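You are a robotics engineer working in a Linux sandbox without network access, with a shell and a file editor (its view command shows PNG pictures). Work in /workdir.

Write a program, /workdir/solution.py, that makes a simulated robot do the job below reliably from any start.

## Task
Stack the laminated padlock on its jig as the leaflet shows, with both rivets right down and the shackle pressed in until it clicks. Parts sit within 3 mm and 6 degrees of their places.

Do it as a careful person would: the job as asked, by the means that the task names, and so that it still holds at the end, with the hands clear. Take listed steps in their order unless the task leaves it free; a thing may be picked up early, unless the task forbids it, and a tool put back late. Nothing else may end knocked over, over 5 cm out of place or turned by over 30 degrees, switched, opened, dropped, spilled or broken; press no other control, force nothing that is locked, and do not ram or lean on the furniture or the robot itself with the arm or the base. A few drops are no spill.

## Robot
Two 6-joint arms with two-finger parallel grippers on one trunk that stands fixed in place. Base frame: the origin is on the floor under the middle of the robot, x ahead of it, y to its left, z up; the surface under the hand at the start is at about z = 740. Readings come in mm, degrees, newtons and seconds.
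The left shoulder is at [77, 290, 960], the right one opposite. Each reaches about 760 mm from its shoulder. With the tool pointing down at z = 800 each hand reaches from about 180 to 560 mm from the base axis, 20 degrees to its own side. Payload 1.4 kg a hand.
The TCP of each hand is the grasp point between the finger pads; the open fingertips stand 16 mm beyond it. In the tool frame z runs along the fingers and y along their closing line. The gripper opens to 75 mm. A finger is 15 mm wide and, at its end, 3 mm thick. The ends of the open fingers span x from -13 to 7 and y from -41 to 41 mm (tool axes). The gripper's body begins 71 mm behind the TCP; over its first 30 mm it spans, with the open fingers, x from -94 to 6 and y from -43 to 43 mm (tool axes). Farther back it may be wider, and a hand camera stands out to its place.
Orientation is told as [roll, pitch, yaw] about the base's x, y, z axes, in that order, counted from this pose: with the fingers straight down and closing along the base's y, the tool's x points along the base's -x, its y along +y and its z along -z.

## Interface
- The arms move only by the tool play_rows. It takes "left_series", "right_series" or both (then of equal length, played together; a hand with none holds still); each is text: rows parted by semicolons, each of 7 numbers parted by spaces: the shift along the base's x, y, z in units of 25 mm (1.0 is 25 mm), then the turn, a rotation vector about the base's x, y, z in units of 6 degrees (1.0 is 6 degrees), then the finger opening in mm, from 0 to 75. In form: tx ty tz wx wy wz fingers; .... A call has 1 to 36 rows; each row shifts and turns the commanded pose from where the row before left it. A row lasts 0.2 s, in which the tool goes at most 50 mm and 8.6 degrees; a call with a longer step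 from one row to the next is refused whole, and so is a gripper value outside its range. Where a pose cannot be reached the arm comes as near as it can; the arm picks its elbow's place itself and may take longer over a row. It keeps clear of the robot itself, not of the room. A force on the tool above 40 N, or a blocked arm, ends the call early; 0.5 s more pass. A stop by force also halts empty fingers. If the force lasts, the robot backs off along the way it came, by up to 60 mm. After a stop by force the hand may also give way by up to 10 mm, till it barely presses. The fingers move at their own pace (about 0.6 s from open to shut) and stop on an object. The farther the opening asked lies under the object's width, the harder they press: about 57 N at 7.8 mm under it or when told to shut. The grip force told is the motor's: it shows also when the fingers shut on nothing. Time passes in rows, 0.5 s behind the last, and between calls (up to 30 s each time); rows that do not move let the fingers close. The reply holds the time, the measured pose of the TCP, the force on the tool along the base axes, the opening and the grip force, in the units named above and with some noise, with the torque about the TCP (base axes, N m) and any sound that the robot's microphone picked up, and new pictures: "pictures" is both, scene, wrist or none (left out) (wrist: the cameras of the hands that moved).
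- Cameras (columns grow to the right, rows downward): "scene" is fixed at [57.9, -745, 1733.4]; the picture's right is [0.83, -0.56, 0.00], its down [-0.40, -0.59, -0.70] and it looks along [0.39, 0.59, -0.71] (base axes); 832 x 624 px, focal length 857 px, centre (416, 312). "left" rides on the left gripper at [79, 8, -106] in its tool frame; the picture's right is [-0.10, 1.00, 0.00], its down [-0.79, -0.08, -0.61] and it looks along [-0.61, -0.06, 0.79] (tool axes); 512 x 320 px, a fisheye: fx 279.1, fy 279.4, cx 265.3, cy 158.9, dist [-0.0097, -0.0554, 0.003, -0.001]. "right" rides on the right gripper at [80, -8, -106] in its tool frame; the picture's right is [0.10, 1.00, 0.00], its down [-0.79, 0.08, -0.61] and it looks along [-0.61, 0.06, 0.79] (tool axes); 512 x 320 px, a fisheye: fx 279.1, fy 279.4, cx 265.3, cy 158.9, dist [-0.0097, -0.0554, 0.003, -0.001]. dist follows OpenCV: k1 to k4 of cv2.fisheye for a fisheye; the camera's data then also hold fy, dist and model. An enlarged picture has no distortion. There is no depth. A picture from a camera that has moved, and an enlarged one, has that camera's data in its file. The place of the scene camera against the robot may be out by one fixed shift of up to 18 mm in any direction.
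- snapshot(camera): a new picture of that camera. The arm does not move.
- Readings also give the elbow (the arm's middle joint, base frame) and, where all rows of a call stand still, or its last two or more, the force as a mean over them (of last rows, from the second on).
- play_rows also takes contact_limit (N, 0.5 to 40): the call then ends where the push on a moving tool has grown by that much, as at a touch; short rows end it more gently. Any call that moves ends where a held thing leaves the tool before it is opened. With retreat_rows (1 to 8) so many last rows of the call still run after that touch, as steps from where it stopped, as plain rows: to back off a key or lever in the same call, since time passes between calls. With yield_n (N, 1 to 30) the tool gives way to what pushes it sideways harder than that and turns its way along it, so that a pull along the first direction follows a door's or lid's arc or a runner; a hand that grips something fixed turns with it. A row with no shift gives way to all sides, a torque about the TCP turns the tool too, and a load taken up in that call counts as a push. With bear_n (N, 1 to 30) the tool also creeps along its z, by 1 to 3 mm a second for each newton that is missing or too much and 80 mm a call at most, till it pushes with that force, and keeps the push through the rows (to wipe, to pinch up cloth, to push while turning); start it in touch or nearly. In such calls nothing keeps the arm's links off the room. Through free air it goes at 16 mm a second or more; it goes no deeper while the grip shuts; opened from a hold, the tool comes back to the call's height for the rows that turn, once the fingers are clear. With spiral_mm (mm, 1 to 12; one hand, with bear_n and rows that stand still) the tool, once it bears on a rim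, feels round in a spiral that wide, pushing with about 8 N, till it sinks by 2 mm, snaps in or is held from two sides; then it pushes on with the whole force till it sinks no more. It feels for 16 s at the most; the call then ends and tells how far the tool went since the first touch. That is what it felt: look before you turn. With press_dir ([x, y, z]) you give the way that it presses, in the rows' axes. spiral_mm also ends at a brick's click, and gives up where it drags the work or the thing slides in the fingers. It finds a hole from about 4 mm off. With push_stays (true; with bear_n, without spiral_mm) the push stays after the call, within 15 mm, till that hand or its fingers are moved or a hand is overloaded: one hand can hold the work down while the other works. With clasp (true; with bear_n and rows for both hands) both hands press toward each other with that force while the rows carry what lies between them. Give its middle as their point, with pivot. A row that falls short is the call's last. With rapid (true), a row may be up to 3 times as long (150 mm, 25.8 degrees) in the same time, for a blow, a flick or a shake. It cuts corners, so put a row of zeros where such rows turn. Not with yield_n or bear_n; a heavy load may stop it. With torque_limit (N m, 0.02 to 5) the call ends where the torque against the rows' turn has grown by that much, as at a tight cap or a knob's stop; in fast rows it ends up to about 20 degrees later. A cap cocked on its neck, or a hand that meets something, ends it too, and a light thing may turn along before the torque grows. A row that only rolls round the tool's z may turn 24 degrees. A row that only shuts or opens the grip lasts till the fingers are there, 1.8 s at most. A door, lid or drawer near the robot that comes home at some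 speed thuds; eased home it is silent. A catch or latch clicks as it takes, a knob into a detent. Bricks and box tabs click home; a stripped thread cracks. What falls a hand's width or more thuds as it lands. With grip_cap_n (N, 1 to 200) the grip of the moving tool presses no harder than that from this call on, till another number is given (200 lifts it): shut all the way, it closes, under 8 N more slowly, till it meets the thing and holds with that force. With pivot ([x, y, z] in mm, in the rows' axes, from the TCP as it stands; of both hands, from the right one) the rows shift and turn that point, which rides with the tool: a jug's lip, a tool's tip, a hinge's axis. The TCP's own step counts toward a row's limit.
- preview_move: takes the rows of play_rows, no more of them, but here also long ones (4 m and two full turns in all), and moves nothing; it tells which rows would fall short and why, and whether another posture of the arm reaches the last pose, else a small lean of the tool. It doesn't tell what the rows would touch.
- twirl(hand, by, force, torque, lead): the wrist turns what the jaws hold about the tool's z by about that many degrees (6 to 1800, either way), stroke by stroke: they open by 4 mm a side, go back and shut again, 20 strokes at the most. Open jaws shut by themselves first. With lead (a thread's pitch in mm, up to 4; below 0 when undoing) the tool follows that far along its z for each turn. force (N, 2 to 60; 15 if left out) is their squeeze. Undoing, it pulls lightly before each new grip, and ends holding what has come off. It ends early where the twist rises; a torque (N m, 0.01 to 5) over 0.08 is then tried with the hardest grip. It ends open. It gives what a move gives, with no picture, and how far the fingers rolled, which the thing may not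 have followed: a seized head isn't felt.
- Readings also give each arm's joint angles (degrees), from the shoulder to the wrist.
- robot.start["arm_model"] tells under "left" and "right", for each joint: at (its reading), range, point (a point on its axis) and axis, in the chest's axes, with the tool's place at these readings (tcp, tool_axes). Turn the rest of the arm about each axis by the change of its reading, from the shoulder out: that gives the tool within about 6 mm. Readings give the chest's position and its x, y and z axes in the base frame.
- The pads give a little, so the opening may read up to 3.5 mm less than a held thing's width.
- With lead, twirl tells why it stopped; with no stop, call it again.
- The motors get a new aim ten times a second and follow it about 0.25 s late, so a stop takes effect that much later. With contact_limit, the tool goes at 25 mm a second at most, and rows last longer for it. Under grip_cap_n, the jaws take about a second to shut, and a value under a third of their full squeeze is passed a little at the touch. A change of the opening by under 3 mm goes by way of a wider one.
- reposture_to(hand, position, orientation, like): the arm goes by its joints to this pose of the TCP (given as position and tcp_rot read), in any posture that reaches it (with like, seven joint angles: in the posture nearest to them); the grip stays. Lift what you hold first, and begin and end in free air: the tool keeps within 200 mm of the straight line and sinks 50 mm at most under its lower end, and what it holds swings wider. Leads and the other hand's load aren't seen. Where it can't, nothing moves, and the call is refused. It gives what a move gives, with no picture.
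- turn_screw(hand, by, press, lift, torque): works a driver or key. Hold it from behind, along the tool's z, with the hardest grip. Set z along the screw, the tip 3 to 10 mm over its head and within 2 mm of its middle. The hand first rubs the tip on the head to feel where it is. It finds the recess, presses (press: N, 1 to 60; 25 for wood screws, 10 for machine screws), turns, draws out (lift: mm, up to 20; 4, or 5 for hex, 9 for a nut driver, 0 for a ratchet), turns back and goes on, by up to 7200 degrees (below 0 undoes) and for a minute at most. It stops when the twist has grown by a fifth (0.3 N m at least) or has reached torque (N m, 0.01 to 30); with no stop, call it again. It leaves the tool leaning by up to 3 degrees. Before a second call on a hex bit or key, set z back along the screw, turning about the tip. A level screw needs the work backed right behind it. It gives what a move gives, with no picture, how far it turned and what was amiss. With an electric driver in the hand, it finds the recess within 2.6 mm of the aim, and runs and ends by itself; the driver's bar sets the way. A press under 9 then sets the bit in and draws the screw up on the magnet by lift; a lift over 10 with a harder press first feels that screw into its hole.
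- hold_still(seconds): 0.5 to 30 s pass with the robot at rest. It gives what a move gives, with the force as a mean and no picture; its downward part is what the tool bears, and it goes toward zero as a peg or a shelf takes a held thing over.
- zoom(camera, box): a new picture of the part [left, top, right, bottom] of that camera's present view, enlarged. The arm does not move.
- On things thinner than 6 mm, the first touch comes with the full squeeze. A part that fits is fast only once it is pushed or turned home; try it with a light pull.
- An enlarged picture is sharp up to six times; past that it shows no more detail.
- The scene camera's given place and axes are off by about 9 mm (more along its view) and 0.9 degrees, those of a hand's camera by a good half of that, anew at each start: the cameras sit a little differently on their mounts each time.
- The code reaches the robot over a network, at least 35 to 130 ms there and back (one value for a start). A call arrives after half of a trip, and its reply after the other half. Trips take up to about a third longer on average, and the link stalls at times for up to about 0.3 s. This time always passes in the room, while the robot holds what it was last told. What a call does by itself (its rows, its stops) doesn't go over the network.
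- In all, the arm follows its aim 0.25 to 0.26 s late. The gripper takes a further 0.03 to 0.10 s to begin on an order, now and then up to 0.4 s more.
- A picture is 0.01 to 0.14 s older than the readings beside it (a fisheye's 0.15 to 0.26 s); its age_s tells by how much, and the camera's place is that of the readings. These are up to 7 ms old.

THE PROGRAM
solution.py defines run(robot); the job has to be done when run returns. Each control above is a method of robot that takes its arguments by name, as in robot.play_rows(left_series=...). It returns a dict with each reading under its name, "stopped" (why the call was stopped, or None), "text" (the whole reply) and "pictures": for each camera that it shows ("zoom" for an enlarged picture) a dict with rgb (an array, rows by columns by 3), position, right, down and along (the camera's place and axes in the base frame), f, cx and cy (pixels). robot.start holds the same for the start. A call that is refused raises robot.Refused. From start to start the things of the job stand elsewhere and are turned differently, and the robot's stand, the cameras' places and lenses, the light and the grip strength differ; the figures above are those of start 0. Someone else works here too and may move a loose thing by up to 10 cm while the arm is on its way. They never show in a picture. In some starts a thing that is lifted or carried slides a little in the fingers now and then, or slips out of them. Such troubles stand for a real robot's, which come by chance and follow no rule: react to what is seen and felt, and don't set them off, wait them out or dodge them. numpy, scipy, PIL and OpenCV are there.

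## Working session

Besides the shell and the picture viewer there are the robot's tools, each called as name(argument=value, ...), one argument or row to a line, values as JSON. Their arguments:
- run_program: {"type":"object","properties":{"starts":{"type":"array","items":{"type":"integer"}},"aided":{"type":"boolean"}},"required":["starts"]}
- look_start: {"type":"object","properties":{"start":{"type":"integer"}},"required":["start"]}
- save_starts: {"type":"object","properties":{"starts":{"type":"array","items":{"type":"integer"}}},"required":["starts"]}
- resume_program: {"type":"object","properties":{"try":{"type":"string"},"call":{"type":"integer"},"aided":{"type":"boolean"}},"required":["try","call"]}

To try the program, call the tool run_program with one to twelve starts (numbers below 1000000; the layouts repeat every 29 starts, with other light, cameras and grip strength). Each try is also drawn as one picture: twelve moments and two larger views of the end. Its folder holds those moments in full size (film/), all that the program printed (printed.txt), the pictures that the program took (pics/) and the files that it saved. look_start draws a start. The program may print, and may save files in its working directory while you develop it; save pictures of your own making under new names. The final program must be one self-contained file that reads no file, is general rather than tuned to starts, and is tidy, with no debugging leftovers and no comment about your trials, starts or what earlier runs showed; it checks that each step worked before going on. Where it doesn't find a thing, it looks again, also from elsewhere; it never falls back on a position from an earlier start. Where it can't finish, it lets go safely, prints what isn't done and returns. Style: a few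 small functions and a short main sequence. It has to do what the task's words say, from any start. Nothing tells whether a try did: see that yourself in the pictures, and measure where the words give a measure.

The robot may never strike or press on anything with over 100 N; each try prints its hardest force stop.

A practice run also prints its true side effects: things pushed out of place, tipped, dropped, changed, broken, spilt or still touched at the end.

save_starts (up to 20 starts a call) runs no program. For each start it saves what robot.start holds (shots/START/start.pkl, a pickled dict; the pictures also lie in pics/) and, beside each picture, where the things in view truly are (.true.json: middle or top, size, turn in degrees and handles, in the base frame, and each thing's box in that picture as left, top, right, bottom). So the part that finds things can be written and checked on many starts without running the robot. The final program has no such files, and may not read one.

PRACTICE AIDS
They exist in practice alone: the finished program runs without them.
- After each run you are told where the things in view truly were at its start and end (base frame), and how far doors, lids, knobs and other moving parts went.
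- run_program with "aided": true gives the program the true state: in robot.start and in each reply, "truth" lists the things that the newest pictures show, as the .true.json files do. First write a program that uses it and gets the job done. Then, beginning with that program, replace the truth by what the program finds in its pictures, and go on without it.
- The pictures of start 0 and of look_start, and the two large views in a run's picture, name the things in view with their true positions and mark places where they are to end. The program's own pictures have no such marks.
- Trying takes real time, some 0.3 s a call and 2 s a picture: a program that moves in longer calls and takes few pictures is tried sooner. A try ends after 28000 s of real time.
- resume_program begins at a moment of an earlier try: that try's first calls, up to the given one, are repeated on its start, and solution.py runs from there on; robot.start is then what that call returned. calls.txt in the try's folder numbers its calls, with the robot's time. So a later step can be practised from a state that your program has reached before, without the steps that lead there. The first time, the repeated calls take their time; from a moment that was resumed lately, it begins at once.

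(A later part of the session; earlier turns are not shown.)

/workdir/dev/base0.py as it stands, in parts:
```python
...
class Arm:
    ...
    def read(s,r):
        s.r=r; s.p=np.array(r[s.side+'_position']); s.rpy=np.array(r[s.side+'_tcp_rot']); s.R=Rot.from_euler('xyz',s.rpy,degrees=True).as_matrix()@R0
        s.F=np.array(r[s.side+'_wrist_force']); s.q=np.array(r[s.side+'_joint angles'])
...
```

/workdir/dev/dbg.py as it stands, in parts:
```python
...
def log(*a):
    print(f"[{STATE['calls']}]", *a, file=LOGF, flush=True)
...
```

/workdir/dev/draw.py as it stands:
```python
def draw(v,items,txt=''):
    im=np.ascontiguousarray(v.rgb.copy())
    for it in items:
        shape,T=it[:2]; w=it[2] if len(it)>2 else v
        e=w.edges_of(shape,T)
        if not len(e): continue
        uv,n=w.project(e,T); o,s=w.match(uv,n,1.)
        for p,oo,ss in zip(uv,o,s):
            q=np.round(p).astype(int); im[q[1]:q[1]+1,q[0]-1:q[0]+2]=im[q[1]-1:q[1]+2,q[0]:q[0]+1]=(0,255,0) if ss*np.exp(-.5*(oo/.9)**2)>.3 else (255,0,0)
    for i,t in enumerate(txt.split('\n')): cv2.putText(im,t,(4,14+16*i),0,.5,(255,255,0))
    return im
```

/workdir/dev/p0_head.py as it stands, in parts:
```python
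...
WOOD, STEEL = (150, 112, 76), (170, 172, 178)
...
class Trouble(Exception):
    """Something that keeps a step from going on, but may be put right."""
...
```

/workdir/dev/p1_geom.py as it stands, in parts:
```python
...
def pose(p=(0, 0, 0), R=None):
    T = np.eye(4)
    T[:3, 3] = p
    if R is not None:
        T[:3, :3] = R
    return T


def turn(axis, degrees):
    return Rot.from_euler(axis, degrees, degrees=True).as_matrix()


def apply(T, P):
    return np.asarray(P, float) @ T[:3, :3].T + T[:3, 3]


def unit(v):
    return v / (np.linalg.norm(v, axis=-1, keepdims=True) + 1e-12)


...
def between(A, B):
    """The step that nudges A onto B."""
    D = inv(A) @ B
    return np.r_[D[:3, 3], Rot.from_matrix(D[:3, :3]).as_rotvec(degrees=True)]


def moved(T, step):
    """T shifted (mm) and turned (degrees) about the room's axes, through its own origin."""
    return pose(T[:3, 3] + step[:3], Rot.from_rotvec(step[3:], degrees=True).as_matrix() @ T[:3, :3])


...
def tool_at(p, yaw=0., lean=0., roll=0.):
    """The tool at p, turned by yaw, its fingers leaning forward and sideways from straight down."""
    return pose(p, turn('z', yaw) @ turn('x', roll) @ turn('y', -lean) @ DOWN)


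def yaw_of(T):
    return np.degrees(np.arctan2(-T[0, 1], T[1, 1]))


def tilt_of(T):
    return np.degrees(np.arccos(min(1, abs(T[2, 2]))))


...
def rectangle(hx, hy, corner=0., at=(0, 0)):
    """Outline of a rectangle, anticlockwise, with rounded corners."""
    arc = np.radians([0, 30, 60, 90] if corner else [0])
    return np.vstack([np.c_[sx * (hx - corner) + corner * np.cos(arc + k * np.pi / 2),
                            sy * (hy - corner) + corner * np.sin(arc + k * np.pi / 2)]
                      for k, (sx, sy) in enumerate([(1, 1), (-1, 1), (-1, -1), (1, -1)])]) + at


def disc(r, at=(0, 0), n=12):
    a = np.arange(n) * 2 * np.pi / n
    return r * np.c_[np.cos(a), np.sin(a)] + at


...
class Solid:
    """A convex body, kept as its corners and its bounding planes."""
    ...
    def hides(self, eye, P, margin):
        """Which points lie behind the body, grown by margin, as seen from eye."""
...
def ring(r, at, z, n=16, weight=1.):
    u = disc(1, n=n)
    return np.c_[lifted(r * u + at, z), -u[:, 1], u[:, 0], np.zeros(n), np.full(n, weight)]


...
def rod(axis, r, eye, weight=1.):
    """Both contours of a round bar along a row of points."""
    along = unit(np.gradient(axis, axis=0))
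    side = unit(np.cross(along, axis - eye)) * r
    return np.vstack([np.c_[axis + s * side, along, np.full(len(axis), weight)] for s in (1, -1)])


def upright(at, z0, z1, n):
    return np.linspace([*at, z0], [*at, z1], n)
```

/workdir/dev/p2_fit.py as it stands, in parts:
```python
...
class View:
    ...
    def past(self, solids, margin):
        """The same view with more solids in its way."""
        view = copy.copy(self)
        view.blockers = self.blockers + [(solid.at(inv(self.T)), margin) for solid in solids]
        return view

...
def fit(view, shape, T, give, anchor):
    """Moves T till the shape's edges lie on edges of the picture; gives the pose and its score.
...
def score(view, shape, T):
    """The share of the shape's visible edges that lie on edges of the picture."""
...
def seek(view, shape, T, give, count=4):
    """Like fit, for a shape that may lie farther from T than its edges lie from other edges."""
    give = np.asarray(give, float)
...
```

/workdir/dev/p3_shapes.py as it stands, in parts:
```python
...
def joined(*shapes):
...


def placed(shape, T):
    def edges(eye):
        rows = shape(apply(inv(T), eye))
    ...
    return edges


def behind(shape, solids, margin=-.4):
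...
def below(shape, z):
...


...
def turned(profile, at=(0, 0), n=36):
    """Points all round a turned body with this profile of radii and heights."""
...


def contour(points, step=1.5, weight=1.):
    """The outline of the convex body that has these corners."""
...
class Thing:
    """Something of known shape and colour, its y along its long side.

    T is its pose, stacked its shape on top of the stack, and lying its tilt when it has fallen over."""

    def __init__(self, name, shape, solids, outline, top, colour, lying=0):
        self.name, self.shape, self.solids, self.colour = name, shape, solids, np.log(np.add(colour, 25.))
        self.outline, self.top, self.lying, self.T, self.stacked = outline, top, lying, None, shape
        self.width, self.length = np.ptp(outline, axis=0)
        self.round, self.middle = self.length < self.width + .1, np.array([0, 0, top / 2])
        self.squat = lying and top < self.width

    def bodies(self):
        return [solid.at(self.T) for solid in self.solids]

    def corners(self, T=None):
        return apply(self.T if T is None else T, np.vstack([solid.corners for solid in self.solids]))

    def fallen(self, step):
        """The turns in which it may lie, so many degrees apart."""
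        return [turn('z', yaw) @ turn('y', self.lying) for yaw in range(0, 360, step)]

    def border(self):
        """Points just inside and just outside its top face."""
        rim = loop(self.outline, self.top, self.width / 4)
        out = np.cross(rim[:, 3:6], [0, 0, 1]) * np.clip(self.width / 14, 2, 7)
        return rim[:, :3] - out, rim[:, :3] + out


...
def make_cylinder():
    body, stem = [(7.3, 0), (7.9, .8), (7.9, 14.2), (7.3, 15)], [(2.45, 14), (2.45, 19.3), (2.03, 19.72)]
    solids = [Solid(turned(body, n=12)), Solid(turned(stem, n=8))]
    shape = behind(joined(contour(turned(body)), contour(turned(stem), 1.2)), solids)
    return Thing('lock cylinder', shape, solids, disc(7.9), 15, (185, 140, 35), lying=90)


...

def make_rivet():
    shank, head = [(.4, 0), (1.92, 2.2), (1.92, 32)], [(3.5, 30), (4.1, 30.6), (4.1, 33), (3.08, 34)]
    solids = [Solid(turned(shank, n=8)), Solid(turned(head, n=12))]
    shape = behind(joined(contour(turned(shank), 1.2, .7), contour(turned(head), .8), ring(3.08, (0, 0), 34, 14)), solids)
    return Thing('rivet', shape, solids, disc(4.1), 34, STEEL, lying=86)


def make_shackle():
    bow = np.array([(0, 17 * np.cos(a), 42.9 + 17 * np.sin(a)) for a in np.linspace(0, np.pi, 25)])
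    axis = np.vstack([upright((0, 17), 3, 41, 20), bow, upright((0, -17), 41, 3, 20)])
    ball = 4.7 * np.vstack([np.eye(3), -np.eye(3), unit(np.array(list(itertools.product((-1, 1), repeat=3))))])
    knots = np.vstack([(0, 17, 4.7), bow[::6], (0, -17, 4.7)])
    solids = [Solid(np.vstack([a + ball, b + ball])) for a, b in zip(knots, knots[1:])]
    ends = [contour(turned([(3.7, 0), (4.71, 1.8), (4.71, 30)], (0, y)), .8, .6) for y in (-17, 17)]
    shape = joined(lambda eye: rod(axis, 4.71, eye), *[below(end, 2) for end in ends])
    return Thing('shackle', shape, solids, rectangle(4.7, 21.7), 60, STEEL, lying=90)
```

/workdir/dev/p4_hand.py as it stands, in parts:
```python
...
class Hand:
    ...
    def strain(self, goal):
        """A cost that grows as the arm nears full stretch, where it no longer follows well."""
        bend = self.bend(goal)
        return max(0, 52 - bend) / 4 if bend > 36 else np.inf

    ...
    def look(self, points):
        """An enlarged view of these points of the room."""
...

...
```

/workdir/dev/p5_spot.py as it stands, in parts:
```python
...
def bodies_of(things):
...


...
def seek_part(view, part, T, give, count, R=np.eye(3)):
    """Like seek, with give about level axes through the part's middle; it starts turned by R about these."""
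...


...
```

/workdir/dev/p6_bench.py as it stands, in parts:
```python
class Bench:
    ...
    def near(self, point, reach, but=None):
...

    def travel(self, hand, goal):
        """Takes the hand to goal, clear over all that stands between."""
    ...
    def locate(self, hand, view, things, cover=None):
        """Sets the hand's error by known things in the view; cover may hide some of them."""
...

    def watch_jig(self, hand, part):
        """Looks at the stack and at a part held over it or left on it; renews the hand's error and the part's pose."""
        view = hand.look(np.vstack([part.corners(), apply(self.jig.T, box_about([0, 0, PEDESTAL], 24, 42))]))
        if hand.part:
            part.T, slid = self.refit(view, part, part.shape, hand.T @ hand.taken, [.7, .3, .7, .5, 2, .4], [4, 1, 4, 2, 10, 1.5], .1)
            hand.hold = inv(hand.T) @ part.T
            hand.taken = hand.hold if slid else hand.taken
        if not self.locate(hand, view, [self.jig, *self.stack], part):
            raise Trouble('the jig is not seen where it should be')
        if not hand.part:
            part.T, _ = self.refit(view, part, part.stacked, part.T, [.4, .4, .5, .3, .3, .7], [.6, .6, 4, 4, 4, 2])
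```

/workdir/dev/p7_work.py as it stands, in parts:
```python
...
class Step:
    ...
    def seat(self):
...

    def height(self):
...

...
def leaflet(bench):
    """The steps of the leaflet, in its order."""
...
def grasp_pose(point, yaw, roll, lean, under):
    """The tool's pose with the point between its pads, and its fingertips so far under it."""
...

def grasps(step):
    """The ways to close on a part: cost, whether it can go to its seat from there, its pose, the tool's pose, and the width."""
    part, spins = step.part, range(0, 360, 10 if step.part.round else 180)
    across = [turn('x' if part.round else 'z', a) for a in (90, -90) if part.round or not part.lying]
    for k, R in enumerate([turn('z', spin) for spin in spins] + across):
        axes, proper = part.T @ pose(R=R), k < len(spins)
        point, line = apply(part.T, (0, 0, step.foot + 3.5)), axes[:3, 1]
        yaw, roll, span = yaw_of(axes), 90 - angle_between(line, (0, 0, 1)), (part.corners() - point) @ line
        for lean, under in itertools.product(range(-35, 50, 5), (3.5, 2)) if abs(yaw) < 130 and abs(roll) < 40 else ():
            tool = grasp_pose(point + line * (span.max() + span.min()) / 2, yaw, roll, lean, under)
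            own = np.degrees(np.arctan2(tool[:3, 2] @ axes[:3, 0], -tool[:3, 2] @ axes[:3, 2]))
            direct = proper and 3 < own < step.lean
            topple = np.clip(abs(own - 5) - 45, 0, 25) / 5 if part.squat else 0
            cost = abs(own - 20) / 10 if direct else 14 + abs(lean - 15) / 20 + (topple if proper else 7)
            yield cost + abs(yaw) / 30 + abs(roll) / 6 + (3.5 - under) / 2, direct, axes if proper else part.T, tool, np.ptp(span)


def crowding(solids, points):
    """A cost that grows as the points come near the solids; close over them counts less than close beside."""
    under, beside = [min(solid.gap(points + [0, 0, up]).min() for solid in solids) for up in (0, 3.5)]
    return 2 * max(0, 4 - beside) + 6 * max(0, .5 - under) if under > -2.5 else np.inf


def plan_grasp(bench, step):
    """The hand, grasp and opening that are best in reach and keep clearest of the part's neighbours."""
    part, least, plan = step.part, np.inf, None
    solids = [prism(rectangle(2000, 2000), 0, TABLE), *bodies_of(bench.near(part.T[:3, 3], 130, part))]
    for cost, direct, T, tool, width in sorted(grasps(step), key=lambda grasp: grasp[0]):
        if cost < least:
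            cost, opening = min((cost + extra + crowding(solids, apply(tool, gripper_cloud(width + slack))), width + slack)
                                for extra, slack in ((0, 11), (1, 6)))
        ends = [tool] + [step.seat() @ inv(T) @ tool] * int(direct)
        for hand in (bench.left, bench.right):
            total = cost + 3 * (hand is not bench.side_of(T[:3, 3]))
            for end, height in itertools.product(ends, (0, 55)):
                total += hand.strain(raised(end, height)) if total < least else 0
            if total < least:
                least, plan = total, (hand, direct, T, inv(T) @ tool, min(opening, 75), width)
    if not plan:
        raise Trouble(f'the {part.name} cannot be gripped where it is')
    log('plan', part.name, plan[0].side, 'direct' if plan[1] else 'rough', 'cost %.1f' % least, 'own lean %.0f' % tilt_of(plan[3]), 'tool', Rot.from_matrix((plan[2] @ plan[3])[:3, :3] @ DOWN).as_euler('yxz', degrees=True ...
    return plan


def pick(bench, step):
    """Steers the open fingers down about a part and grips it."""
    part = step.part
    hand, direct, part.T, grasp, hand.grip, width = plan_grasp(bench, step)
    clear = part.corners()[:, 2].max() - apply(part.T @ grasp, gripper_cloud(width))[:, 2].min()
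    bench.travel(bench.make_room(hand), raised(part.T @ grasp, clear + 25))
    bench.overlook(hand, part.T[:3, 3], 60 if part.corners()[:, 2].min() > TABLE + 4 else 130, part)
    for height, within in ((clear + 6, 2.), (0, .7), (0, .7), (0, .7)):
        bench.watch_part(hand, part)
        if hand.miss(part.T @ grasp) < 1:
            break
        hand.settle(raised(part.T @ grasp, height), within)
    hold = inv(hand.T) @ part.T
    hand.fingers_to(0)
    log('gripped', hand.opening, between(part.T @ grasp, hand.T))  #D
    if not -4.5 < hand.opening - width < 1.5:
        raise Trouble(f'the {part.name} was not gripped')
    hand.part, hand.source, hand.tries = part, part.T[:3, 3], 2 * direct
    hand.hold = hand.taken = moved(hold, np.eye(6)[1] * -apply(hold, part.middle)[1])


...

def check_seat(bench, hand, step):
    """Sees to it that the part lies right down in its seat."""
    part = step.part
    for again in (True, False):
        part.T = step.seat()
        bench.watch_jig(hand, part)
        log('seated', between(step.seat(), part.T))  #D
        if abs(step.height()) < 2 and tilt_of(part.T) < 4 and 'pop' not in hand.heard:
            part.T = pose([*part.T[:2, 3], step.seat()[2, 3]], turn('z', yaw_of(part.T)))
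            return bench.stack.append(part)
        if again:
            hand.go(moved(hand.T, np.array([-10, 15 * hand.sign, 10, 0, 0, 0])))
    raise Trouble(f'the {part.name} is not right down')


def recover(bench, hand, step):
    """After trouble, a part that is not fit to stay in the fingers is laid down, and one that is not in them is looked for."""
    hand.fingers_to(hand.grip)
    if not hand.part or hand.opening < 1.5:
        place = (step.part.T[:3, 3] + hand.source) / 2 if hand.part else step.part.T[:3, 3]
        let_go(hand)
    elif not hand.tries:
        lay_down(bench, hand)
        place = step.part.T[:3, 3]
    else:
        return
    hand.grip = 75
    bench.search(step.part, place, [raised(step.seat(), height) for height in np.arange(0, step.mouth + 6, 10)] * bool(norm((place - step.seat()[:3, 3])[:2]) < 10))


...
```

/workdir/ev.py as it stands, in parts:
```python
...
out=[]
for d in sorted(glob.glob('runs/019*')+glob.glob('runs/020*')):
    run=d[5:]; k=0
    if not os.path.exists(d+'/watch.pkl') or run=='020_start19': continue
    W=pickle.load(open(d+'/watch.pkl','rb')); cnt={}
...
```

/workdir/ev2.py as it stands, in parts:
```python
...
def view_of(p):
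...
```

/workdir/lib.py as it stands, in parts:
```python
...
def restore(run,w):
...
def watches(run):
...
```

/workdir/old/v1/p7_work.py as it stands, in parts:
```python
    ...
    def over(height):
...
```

View /workdir/pics/m.png

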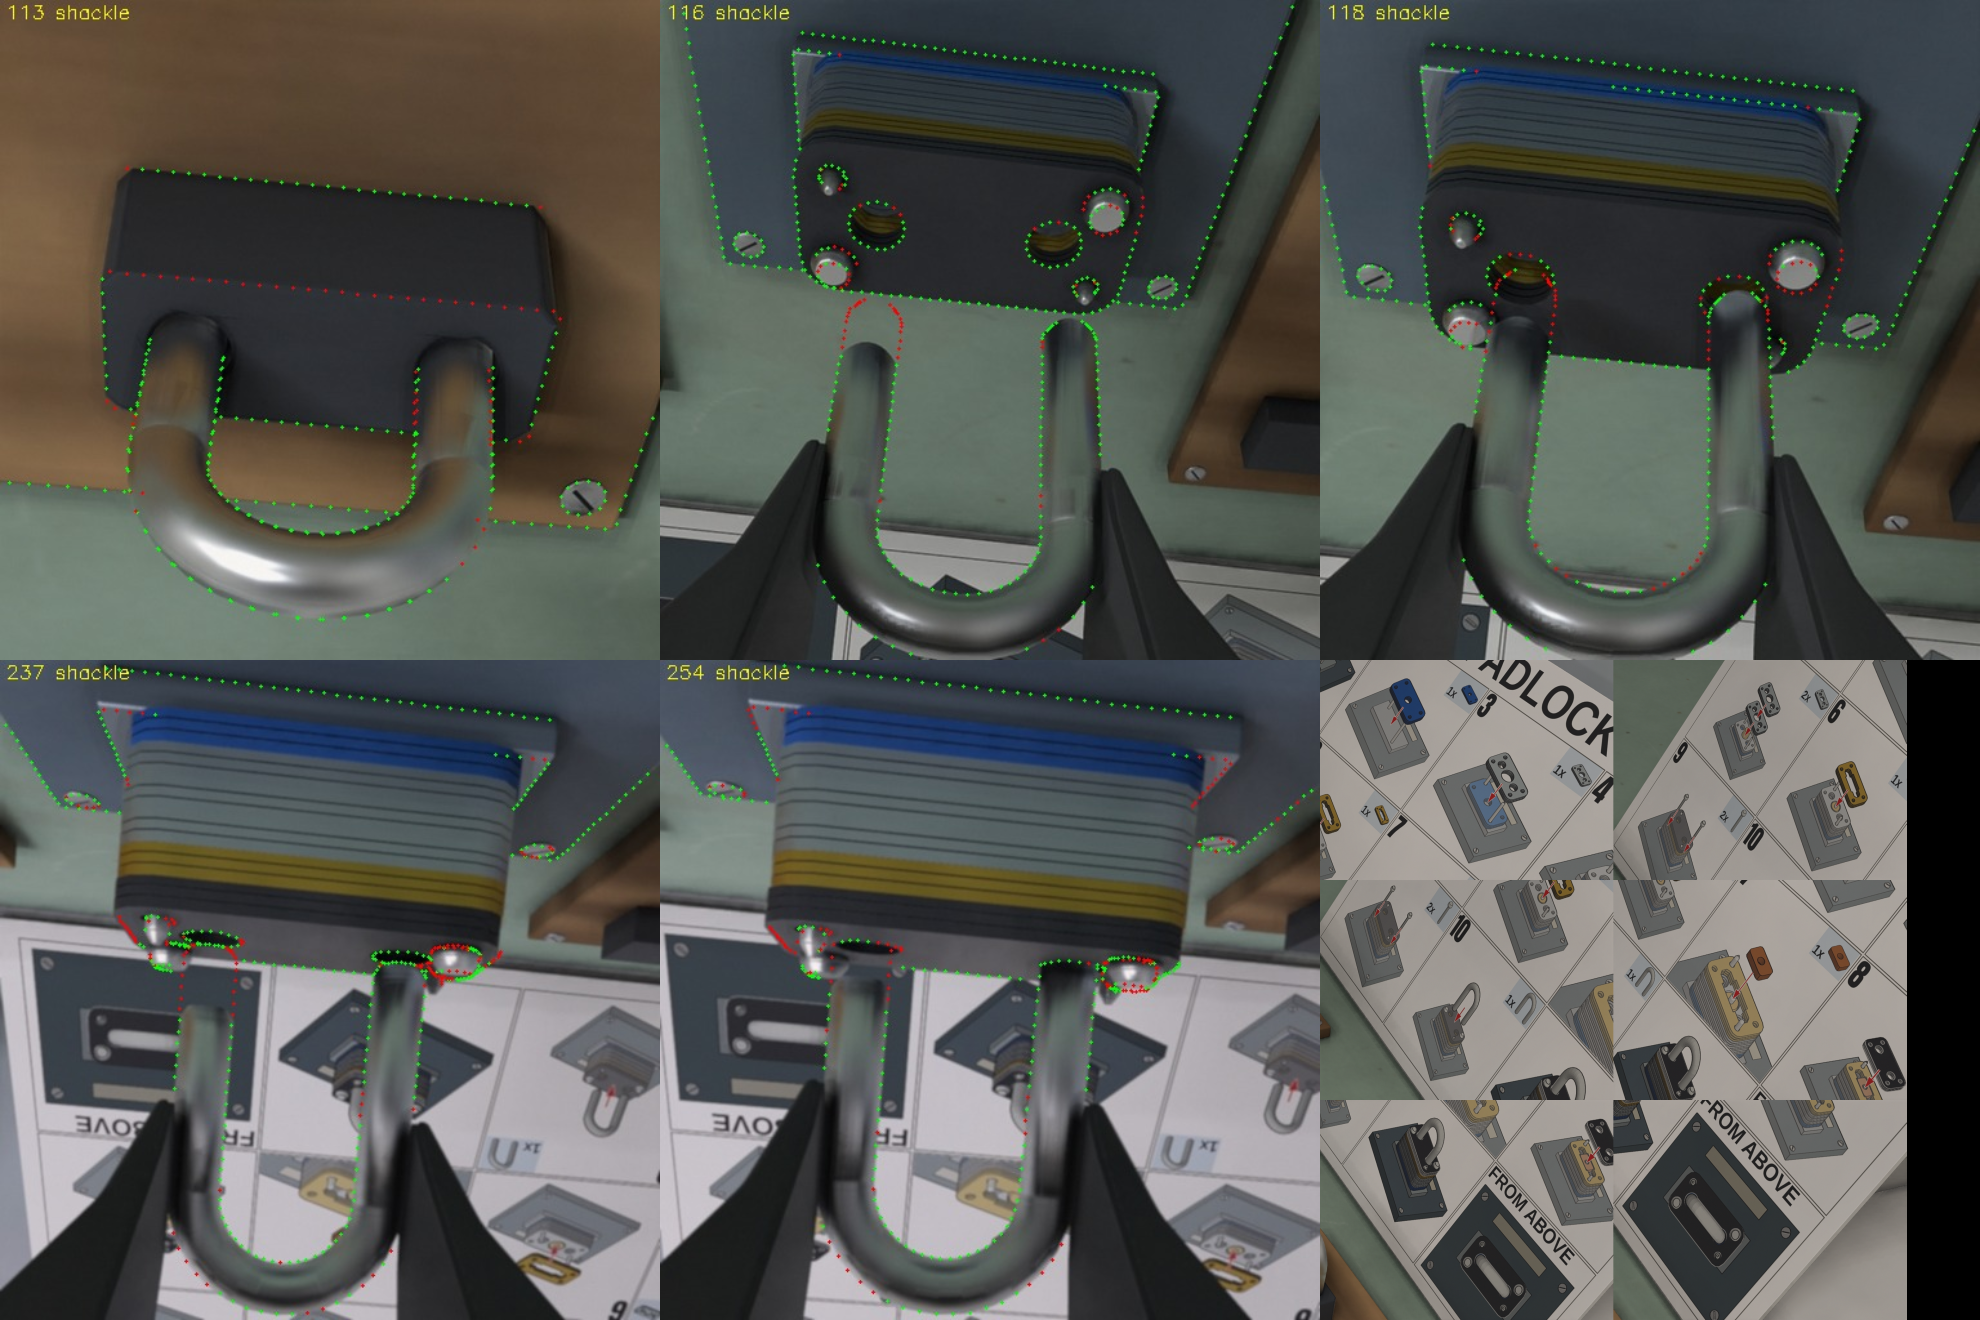

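View /workdir/pics/leaf.png

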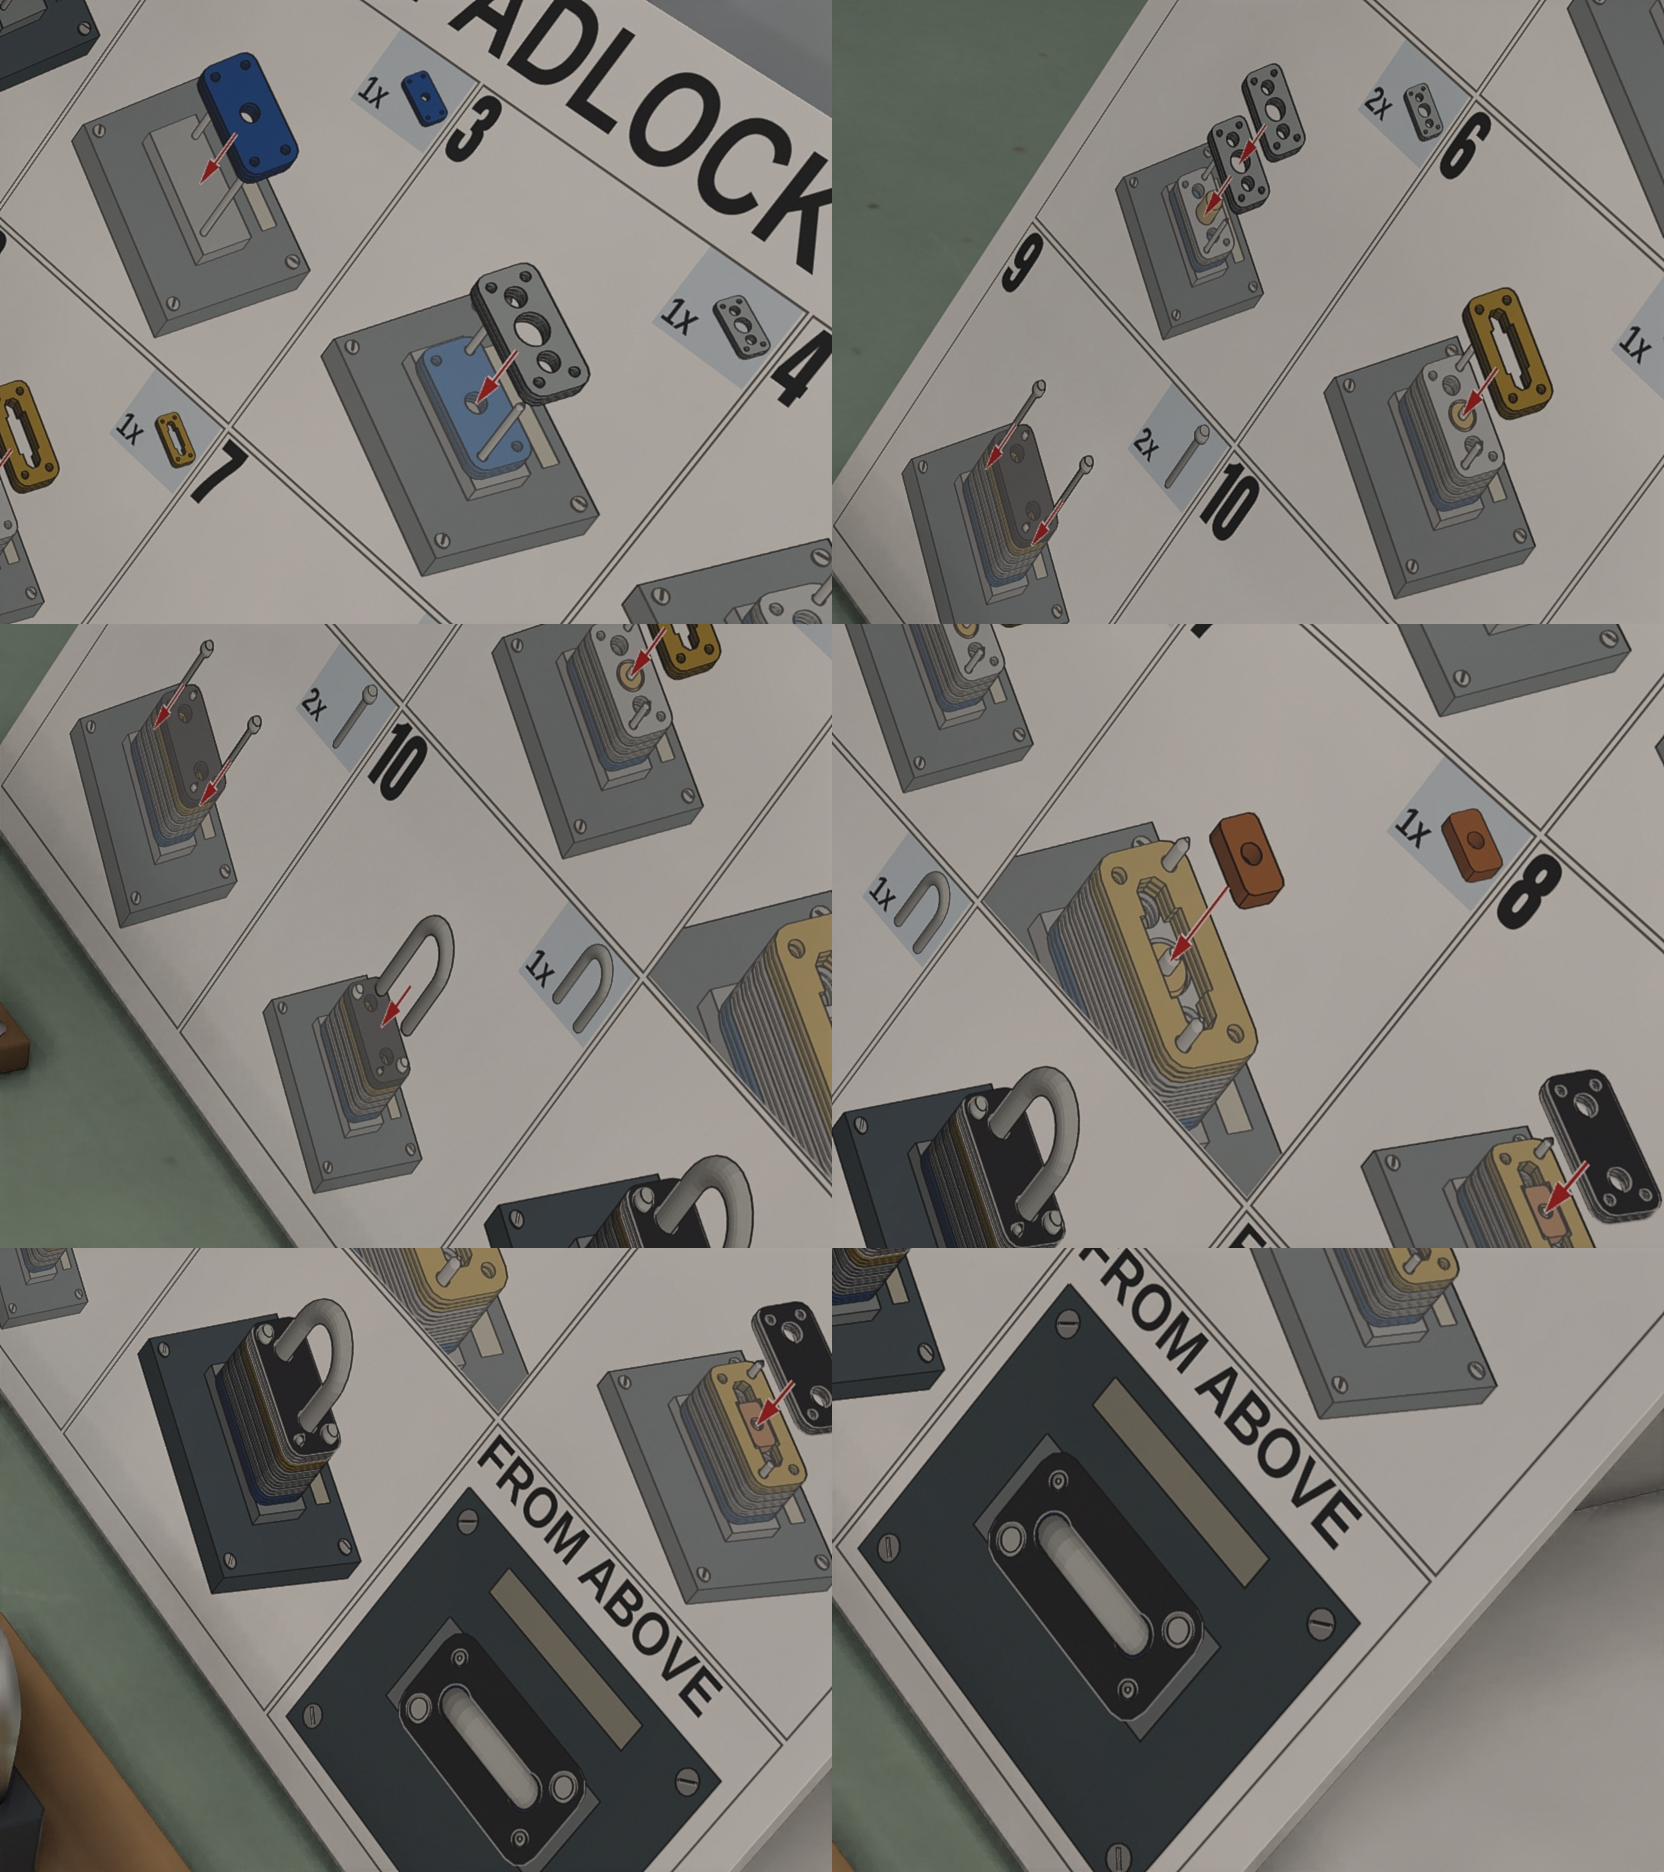

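```bash
cd /workdir; cat > cal3.py <<'EOF'
from lib import *
from ev2 import view_of,H
from scipy.optimize import minimize
def shackle(short,top,r,tip,ch):
    bow = np.array([(0, 17 * np.cos(a), top + 17 * np.sin(a)) for a in np.linspace(0, np.pi, 25)])
    axis = np.vstack([upright((0, 17), 3, 41, 20), bow, upright((0, -17), 41, 3+short, 15)])
    ends = [below(contour(turned([(tip, z), (r, z+ch), (r, z+30)], (0, y)), .8, .6),z+2) for y,z in ((-17,short),(17,0))]
    return joined(lambda eye: rod(axis, r, eye), *ends)
S=[(view_of(h['pic']),h['T0']) for h in H if h['name']=='shackle'][::2]
G=np.array([.7,.3,.7,.5,2,.4])
def ev(p,Ts): 
    sh=shackle(*p); return [fit(v,sh,T,G,T0) for (v,T0),T in zip(S,Ts)]
p=[9.5,42.9,4.71,3.7,1.8]; Ts=[seek(v,shackle(*p),T0,G*2,2)[0] for v,T0 in S]
for it in range(2):
  for k,st in enumerate([.4,.3,.06,.25,.3]):
    vals=p[k]+st*np.arange(-2,3); sc=[np.mean([q for _,q in ev([*p[:k],x,*p[k+1:]],Ts)]) for x in vals]; p[k]=vals[np.argmax(sc)]; print(k,vals,np.round(sc,3)*100)
  Ts=[T for T,_ in ev(p,Ts)]
print(p)
EOF
cat > sc1.py <<'EOF'
# seat checks: true part vs the next (absent) part in the same picture
from lib import *
import collections
res=collections.defaultdict(list)
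for d in sorted(glob.glob('runs/020*'))[:9]:
    run=d[5:]
    if run=='020_start19': continue
    for w in watches(run):
        if w['name']!='watch_jig' or w['state']['hands'][w['side']=='right']['part'] is not None: continue
        b,h,p,f=restore(run,w); steps=leaflet(b); k=[s.part for s in steps].index(p)
        v=h.look(p.corners()); b.locate(h,v,[b.jig,*b.stack],p)
        for tag,s in zip(('true','false'),steps[k:k+2]):
            if tag=='false': b.stack.append(p); 
            s.part.T=T=s.seat(); vv=v.past(bodies_of(b.near(T[:3,3],60,s.part)),-.4)
            T,q=seek(vv,s.part.stacked,T,[.4,.4,.5,.3,.3,.7],1)
            under=[t for t in [b.jig,*b.stack] if t not in [x for x in b.stack if x in b.plates][:-1]]
            e=behind(joined(*[placed(t.stacked,t.T) for t in under]),bodies_of([b.jig,*b.stack]))(v.T[:3,3]); hid=np.zeros(len(e),bool)
            for so in s.part.bodies(): hid|=so.hides(v.T[:3,3],e[:,:3],-.7)
            n=hid.sum(); res[(steps.index(s),s.part.name,tag)].append((q,score(v,joined(e[hid]),pose())*(n+8)/max(n,1),n))
for k in sorted(res):
    a=np.array(res[k]); print(k,'q %.2f..%.2f'%(a[:,0].min(),a[:,0].max()),'hidden %.2f..%.2f'%(a[:,1].min(),a[:,1].max()),'n',a[:,2].min())
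EOF
export OMP_NUM_THREADS=1; python cal3.py > /tmp/o1 2>&1 & python sc1.py; wait; cat /tmp/o1
```

```text
(0, 'keyhole plate', 'true') q 0.76..0.83 hidden 0.04..0.30 n 61.0
(1, 'core plate', 'false') q 0.23..0.30 hidden 0.19..0.65 n 128.0
(1, 'core plate', 'true') q 0.77..0.90 hidden 0.08..0.12 n 116.0
(2, 'lock cylinder', 'false') q 0.03..0.16 hidden 0.12..0.67 n 17.0
(2, 'lock cylinder', 'true') q 0.46..0.58 hidden 0.08..0.21 n 13.0
(3, 'core plate', 'false') q 0.21..0.28 hidden 0.69..0.80 n 181.0
(3, 'core plate', 'true') q 0.78..0.85 hidden 0.08..0.11 n 172.0
(4, 'core plate', 'false') q 0.08..0.15 hidden 0.25..0.67 n 159.0
(4, 'core plate', 'true') q 0.83..0.87 hidden 0.05..0.11 n 154.0
(5, 'latch plate', 'false') q 0.13..0.16 hidden 0.42..0.57 n 190.0
(5, 'latch plate', 'true') q 0.80..0.84 hidden 0.17..0.25 n 190.0
(6, 'locking bar', 'false') q 0.00..0.44 hidden 0.00..0.00 n 0.0
(6, 'locking bar', 'true') q 0.69..0.82 hidden 0.00..0.00 n 0.0
(7, 'shackle plate', 'false') q 0.10..0.16 hidden 0.60..0.78 n 254.0
(7, 'shackle plate', 'true') q 0.78..0.82 hidden 0.05..0.06 n 253.0
(8, 'rivet', 'false') q 0.07..0.14 hidden 0.07..0.45 n 8.0
(8, 'rivet', 'true') q 0.47..0.54 hidden 0.06..0.16 n 12.0
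(9, 'rivet', 'false') q 0.13..0.16 hidden 0.70..0.96 n 10.0
(9, 'rivet', 'true') q 0.39..0.56 hidden 0.09..0.25 n 12.0
(10, 'shackle', 'false') q 0.07..0.10 hidden 0.53..0.88 n 25.0
(10, 'shackle', 'true') q 0.60..0.66 hidden 0.04..0.10 n 35.0
0 [ 8.7  9.1  9.5  9.9 10.3] [62.1 62.3 63.3 66.1 69.3]
1 [42.3 42.6 42.9 43.2 43.5] [68.  69.2 69.3 68.3 66.5]
2 [4.59 4.65 4.71 4.77 4.83] [65.3 70.7 69.3 62.2 54.4]
3 [3.2  3.45 3.7  3.95 4.2 ] [70.  71.6 70.7 68.1 65. ]
4 [1.2 1.5 1.8 2.1 2.4] [68.3 70.1 71.6 70.9 69.9]
0 [ 9.5  9.9 10.3 10.7 11.1] [65.1 69.4 71.6 69.7 66.2]
1 [42.3 42.6 42.9 43.2 43.5] [69.4 71.  71.6 71.2 69.7]
2 [4.53 4.59 4.65 4.71 4.77] [59.3 66.9 71.6 69.4 61.4]
3 [2.95 3.2  3.45 3.7  3.95] [67.8 70.  71.6 70.7 68.1]
4 [1.2 1.5 1.8 2.1 2.4] [68.3 70.1 71.6 70.9 69.9]
[np.float64(10.3), np.float64(42.9), np.float64(4.65), np.float64(3.45), np.float64(1.8)]
```

```bash
cd /workdir; cat > cal4.py <<'EOF'
from lib import *
from ev2 import view_of,H
def rivet(tip,cone,r,under,ur,uh,hr,th,tr,top):
    shank, head = [(tip, 0), (r, cone), (r, 32)], [(ur, under), (hr, under+uh), (hr, top-th), (tr, top)]
    solids = [Solid(turned(shank, n=8)), Solid(turned(head, n=12))]
    return behind(joined(contour(turned(shank), 1.2, .7), contour(turned(head), .8), ring(tr, (0, 0), top, 14)), solids)
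p=[.4,2.2,1.92,30,3.5,.6,4.1,1,3.08,34]
S=[(view_of(h['pic']),h['T0'],np.array([.7,.3,.7,.5,2,.4])) for h in H if h['name']=='rivet'][::6]
for run in ('021_start9','021_start19'):
    for w in watches(run):
        if w['part'] in (9,10) and w['name']=='watch_part':
            b,h,q,f=restore(run,w)
            if tilt_of(q.T)>70 and abs(w['n']-getattr(b,'last',-99))>15:
                b.last=w['n']; v=h.look(q.corners()); T,s=seek_part(v,q,q.T,[3,3,.3,2,2,4],3); S.append((v,T,np.array([.5,1,1,2,1,1]))); print(run,w['n'],'%.2f'%s)
        if w['part'] in (9,10) and w['name']=='watch_jig':
            b,h,q,f=restore(run,w)
            if h.part and tilt_of(h.hold)>45 and abs(w['n']-getattr(b,'last',-99))>15 and 0: pass
sh=rivet(*p); S=[(v,T,G,seek(v,sh,T,G*2,2)) for v,T,G in S]; S=[s for s in S if s[3][1]>.45]; Ts=[s[3][0] for s in S]; print(len(S))
def ev(p,Ts): 
    sh=rivet(*p); return [fit(v,sh,T,G,T0) for (v,T0,G,_),T in zip(S,Ts)]
for it in range(2):
  for k,st in enumerate([.2,.3,.06,.2,.2,.2,.08,.2,.12,.2]):
    vals=p[k]+st*np.arange(-2,3)+.001; sc=[np.mean([q for _,q in ev([*p[:k],x,*p[k+1:]],Ts)]) for x in vals]; p[k]=vals[np.argmax(sc)]; print(k,vals,np.round(sc,3)*100) if it else 0
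  R=ev(p,Ts); Ts=[T for T,_ in R]
print(np.array(p),np.array([q for _,q in R]))
EOF
OMP_NUM_THREADS=1 python cal4.py
```

```text
021_start9 421 0.71
021_start9 455 0.40
021_start9 473 0.63
021_start9 501 0.49
021_start9 519 0.58
021_start19 433 0.64
021_start19 466 0.61
021_start19 504 0.47
021_start19 522 0.59
021_start19 558 0.44
021_start19 576 0.59
26
0 [-0.4 -0.2  0.   0.2  0.4] [56.7 56.1 56.5 56.1 56.6]
1 [1.6 1.9 2.2 2.5 2.8] [55.7 56.  56.6 56.2 55.7]
2 [1.8  1.86 1.92 1.98 2.04] [50.2 54.8 56.6 54.3 50. ]
3 [29.6 29.8 30.  30.2 30.4] [52.6 55.3 56.6 56.  54.3]
4 [3.1 3.3 3.5 3.7 3.9] [56.5 56.5 56.6 56.7 55.6]
5 [0.  0.2 0.4 0.6 0.8] [54.5 55.8 56.6 56.1 55.9]
6 [3.94 4.02 4.1  4.18 4.26] [55.8 56.2 56.7 56.5 56. ]
7 [1.  1.2 1.4 1.6 1.8] [56.  56.3 56.7 56.6 56.5]
8 [2.84 2.96 3.08 3.2  3.32] [55.6 56.5 56.7 56.3 55.3]
9 [33.6 33.8 34.  34.2 34.4] [54.6 56.6 56.7 54.8 52.3]
[-0.4   2.2   1.92 30.    3.7   0.4   4.1   1.4   3.08 34.  ] [0.31 0.47 0.61 0.39 0.44 0.66 0.75 0.73 0.54 0.29 0.66 0.69 0.68 0.58 0.68 0.7  0.41 0.66 0.48 0.6  0.65 0.66 0.47 0.61 0.43 0.59]
```

```bash
cd /workdir; python - <<'EOF'
p='/workdir/dev/p3_shapes.py'; s=open(p).read()
i=s.index('def make_rivet(')
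s=s[:i]+'''def make_rivet():
    shank, head = [(.4, 0), (1.92, 2.2), (1.92, 32)], [(3.6, 30), (4.1, 30.5), (4.1, 32.7), (3.08, 34)]
    solids = [Solid(turned(shank, n=8)), Solid(turned(head, n=12))]
    shape = behind(joined(contour(turned(shank), 1.2, .7), contour(turned(head), .8), ring(3.08, (0, 0), 34, 14)), solids)
    return Thing('rivet', shape, solids, disc(4.1), 34, STEEL, 86, [((0, 0, z), (0, 0, 1), 3.84) for z in (10, 20)])


def make_shackle():
    """Its long leg is at +y."""
    bow = np.array([(0, 17 * np.cos(a), 42.9 + 17 * np.sin(a)) for a in np.linspace(0, np.pi, 25)])
    axis = np.vstack([upright((0, 17), 3, 41, 20), bow, upright((0, -17), 41, 13.3, 15)])
    ball = 4.7 * np.vstack([np.eye(3), -np.eye(3), unit(np.array(list(itertools.product((-1, 1), repeat=3))))])
    knots = np.vstack([(0, 17, 4.7), bow[::6], (0, -17, 15)])
    solids = [Solid(np.vstack([a + ball, b + ball])) for a, b in zip(knots, knots[1:])]
    ends = [below(contour(turned([(3.45, z), (4.66, z + 1.8), (4.66, 40)], (0, y)), .8, .6), z + 2) for y, z in ((17, 0), (-17, 10.3))]
    necks = [(axis[k], axis[k + 1] - axis[k - 1], 9.3) for k in (6, 14, 24, 28, 32, 36, 40, 51)]
    return Thing('shackle', joined(lambda eye: rod(axis, 4.66, eye), *ends), solids, rectangle(4.7, 21.7), 60, STEEL, 90, necks)
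'''
s=s.replace("(185, 140, 35), lying=90)","(185, 140, 35), 90)")
s=s.replace('''    T is its pose, stacked its shape on top of the stack, and lying its tilt when it has fallen over."""

    def __init__(self, name, shape, solids, outline, top, colour, lying=0):''','''    T is its pose, stacked its shape on top of the stack, and lying its tilt when it has fallen over.
    necks are the places (point, direction, width) across which it can be gripped to be moved about."""

    def __init__(self, name, shape, solids, outline, top, colour, lying=0, necks=()):''')
s=s.replace('''        self.squat = lying and top < self.width
''','''        self.squat = lying and top < self.width
        self.necks = necks if lying else [((0, 0, 3.5), (0, 1, 0), self.width)]
''')
s=s.replace("return [turn('z', yaw) @ turn('y', self.lying) for yaw in range(0, 360, step)]","return [turn('z', yaw) @ turn('y', side * self.lying) for yaw in range(0, 360, step) for side in (1, -1)[:2 - self.round]]")
open(p,'w').write(s)

p='/workdir/dev/p7_work.py'; s=open(p).read()
a=s.index('def grasps('); b=s.index('def crowding(')
s=s[:a]+'''def pinches(step):
    """The point, closing line and width of each pinch on a part; with the part's pose, if that line is its y."""
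    part = step.part
    for spin in range(0, 360, 10 if part.round else 180):
        T = part.T @ pose(R=turn('z', spin))
        yield apply(T, (0, 0, step.foot + 3.5)), T[:3, 1], part.length, T
    for (point, along, width), side in itertools.product(part.necks, (1, -1)):
        yield apply(part.T, point), side * unit(np.cross(part.T[:3, :3] @ along, (.01, 0, 1))), width, None


def grasps(step):
    """The ways to close on a part: cost, whether it can go to its seat from there, its pose, the tool's pose, and the width."""
    for point, line, width, T in pinches(step):
        yaw, roll = np.degrees([np.arctan2(-line[0], line[1]), np.arcsin(line[2])])
        for lean, under in itertools.product(range(-35, 50, 5), (3.5, 2)) if abs(yaw) < 130 and abs(roll) < 40 else ():
            tool = grasp_pose(point, yaw, roll, lean, under)
            own = 90 if T is None else np.degrees(np.arctan2(tool[:3, 2] @ T[:3, 0], -tool[:3, 2] @ T[:3, 2]))
            direct, topple = bool(3 < own < step.lean), np.clip(abs(own - 5) - 45, 0, 25) / 5 * step.part.squat
            cost = abs(own - 20) / 10 if direct else 14 + abs(lean - 15) / 20 + topple + 3 * (T is None)
            yield cost + abs(yaw) / 30 + abs(roll) / 6 + (3.5 - under) / 2, direct, T if direct else step.part.T, tool, width


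'''+s[b:]
s=s.replace("ends = [tool] + [step.seat() @ inv(T) @ tool] * int(direct)","ends = [tool] + [step.seat() @ inv(T) @ tool] * direct")
s=s.replace('''    hand, direct, part.T, grasp, hand.grip, width = plan_grasp(bench, step)
''','''    hand, direct, part.T, grasp, hand.grip, width = plan_grasp(bench, step)
''')
s=s.replace("hand.hold = hand.taken = moved(hold, np.eye(6)[1] * -apply(hold, part.middle)[1])","hand.hold = hand.taken = moved(hold, np.eye(6)[1] * -apply(hold @ grasp, (0, 0, 13))[1])")
a=s.index('def check_seat('); b=s.index('def recover(')
s=s[:a]+'''def check_seat(bench, hand, step):
    """Looks from above whether the part lies right down in its seat; in doubt, also from another side."""
    part, seat = step.part, step.seat()
    for yaw in (0, -20 * hand.sign):
        part.T = seat
        bench.travel(hand, tool_at(apply(seat, (0, 0, max(part.top, step.mouth) + 36)), yaw, 30))
        seen = bench.watch_jig(hand, part)
        log('seated', seen, between(seat, part.T))  #D
        if seen and abs(step.height()) < 2 and tilt_of(part.T) < 4 and 'pop' not in hand.heard:
            part.T = pose([*part.T[:2, 3], seat[2, 3]], turn('z', yaw_of(part.T)))
            return bench.stack.append(part)
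    raise Trouble(f'the {part.name} is not right down')


'''+s[b:]
open(p,'w').write(s)

p='/workdir/dev/p4_hand.py'; s=open(p).read()
s=s.replace("return max(0, 52 - bend) / 4 if bend > 36 else np.inf","return max(0, 52 - bend) / 4 + max(0, 38 - bend) if bend > 24 else np.inf")
open(p,'w').write(s)
EOF
grep -n 'spin\|180' dev/p7_work.py
```

```text
46:    for spin in range(0, 360, 10 if part.round else 180):
47:        T = part.T @ pose(R=turn('z', spin))
131:        askew = angle_between(T[:3, 2], turn('z', -100 * hand.sign)[:, 0]) + 30 if part.lying else upright + abs((yaw_of(T) + 90) % 180 - 90) / 2
```

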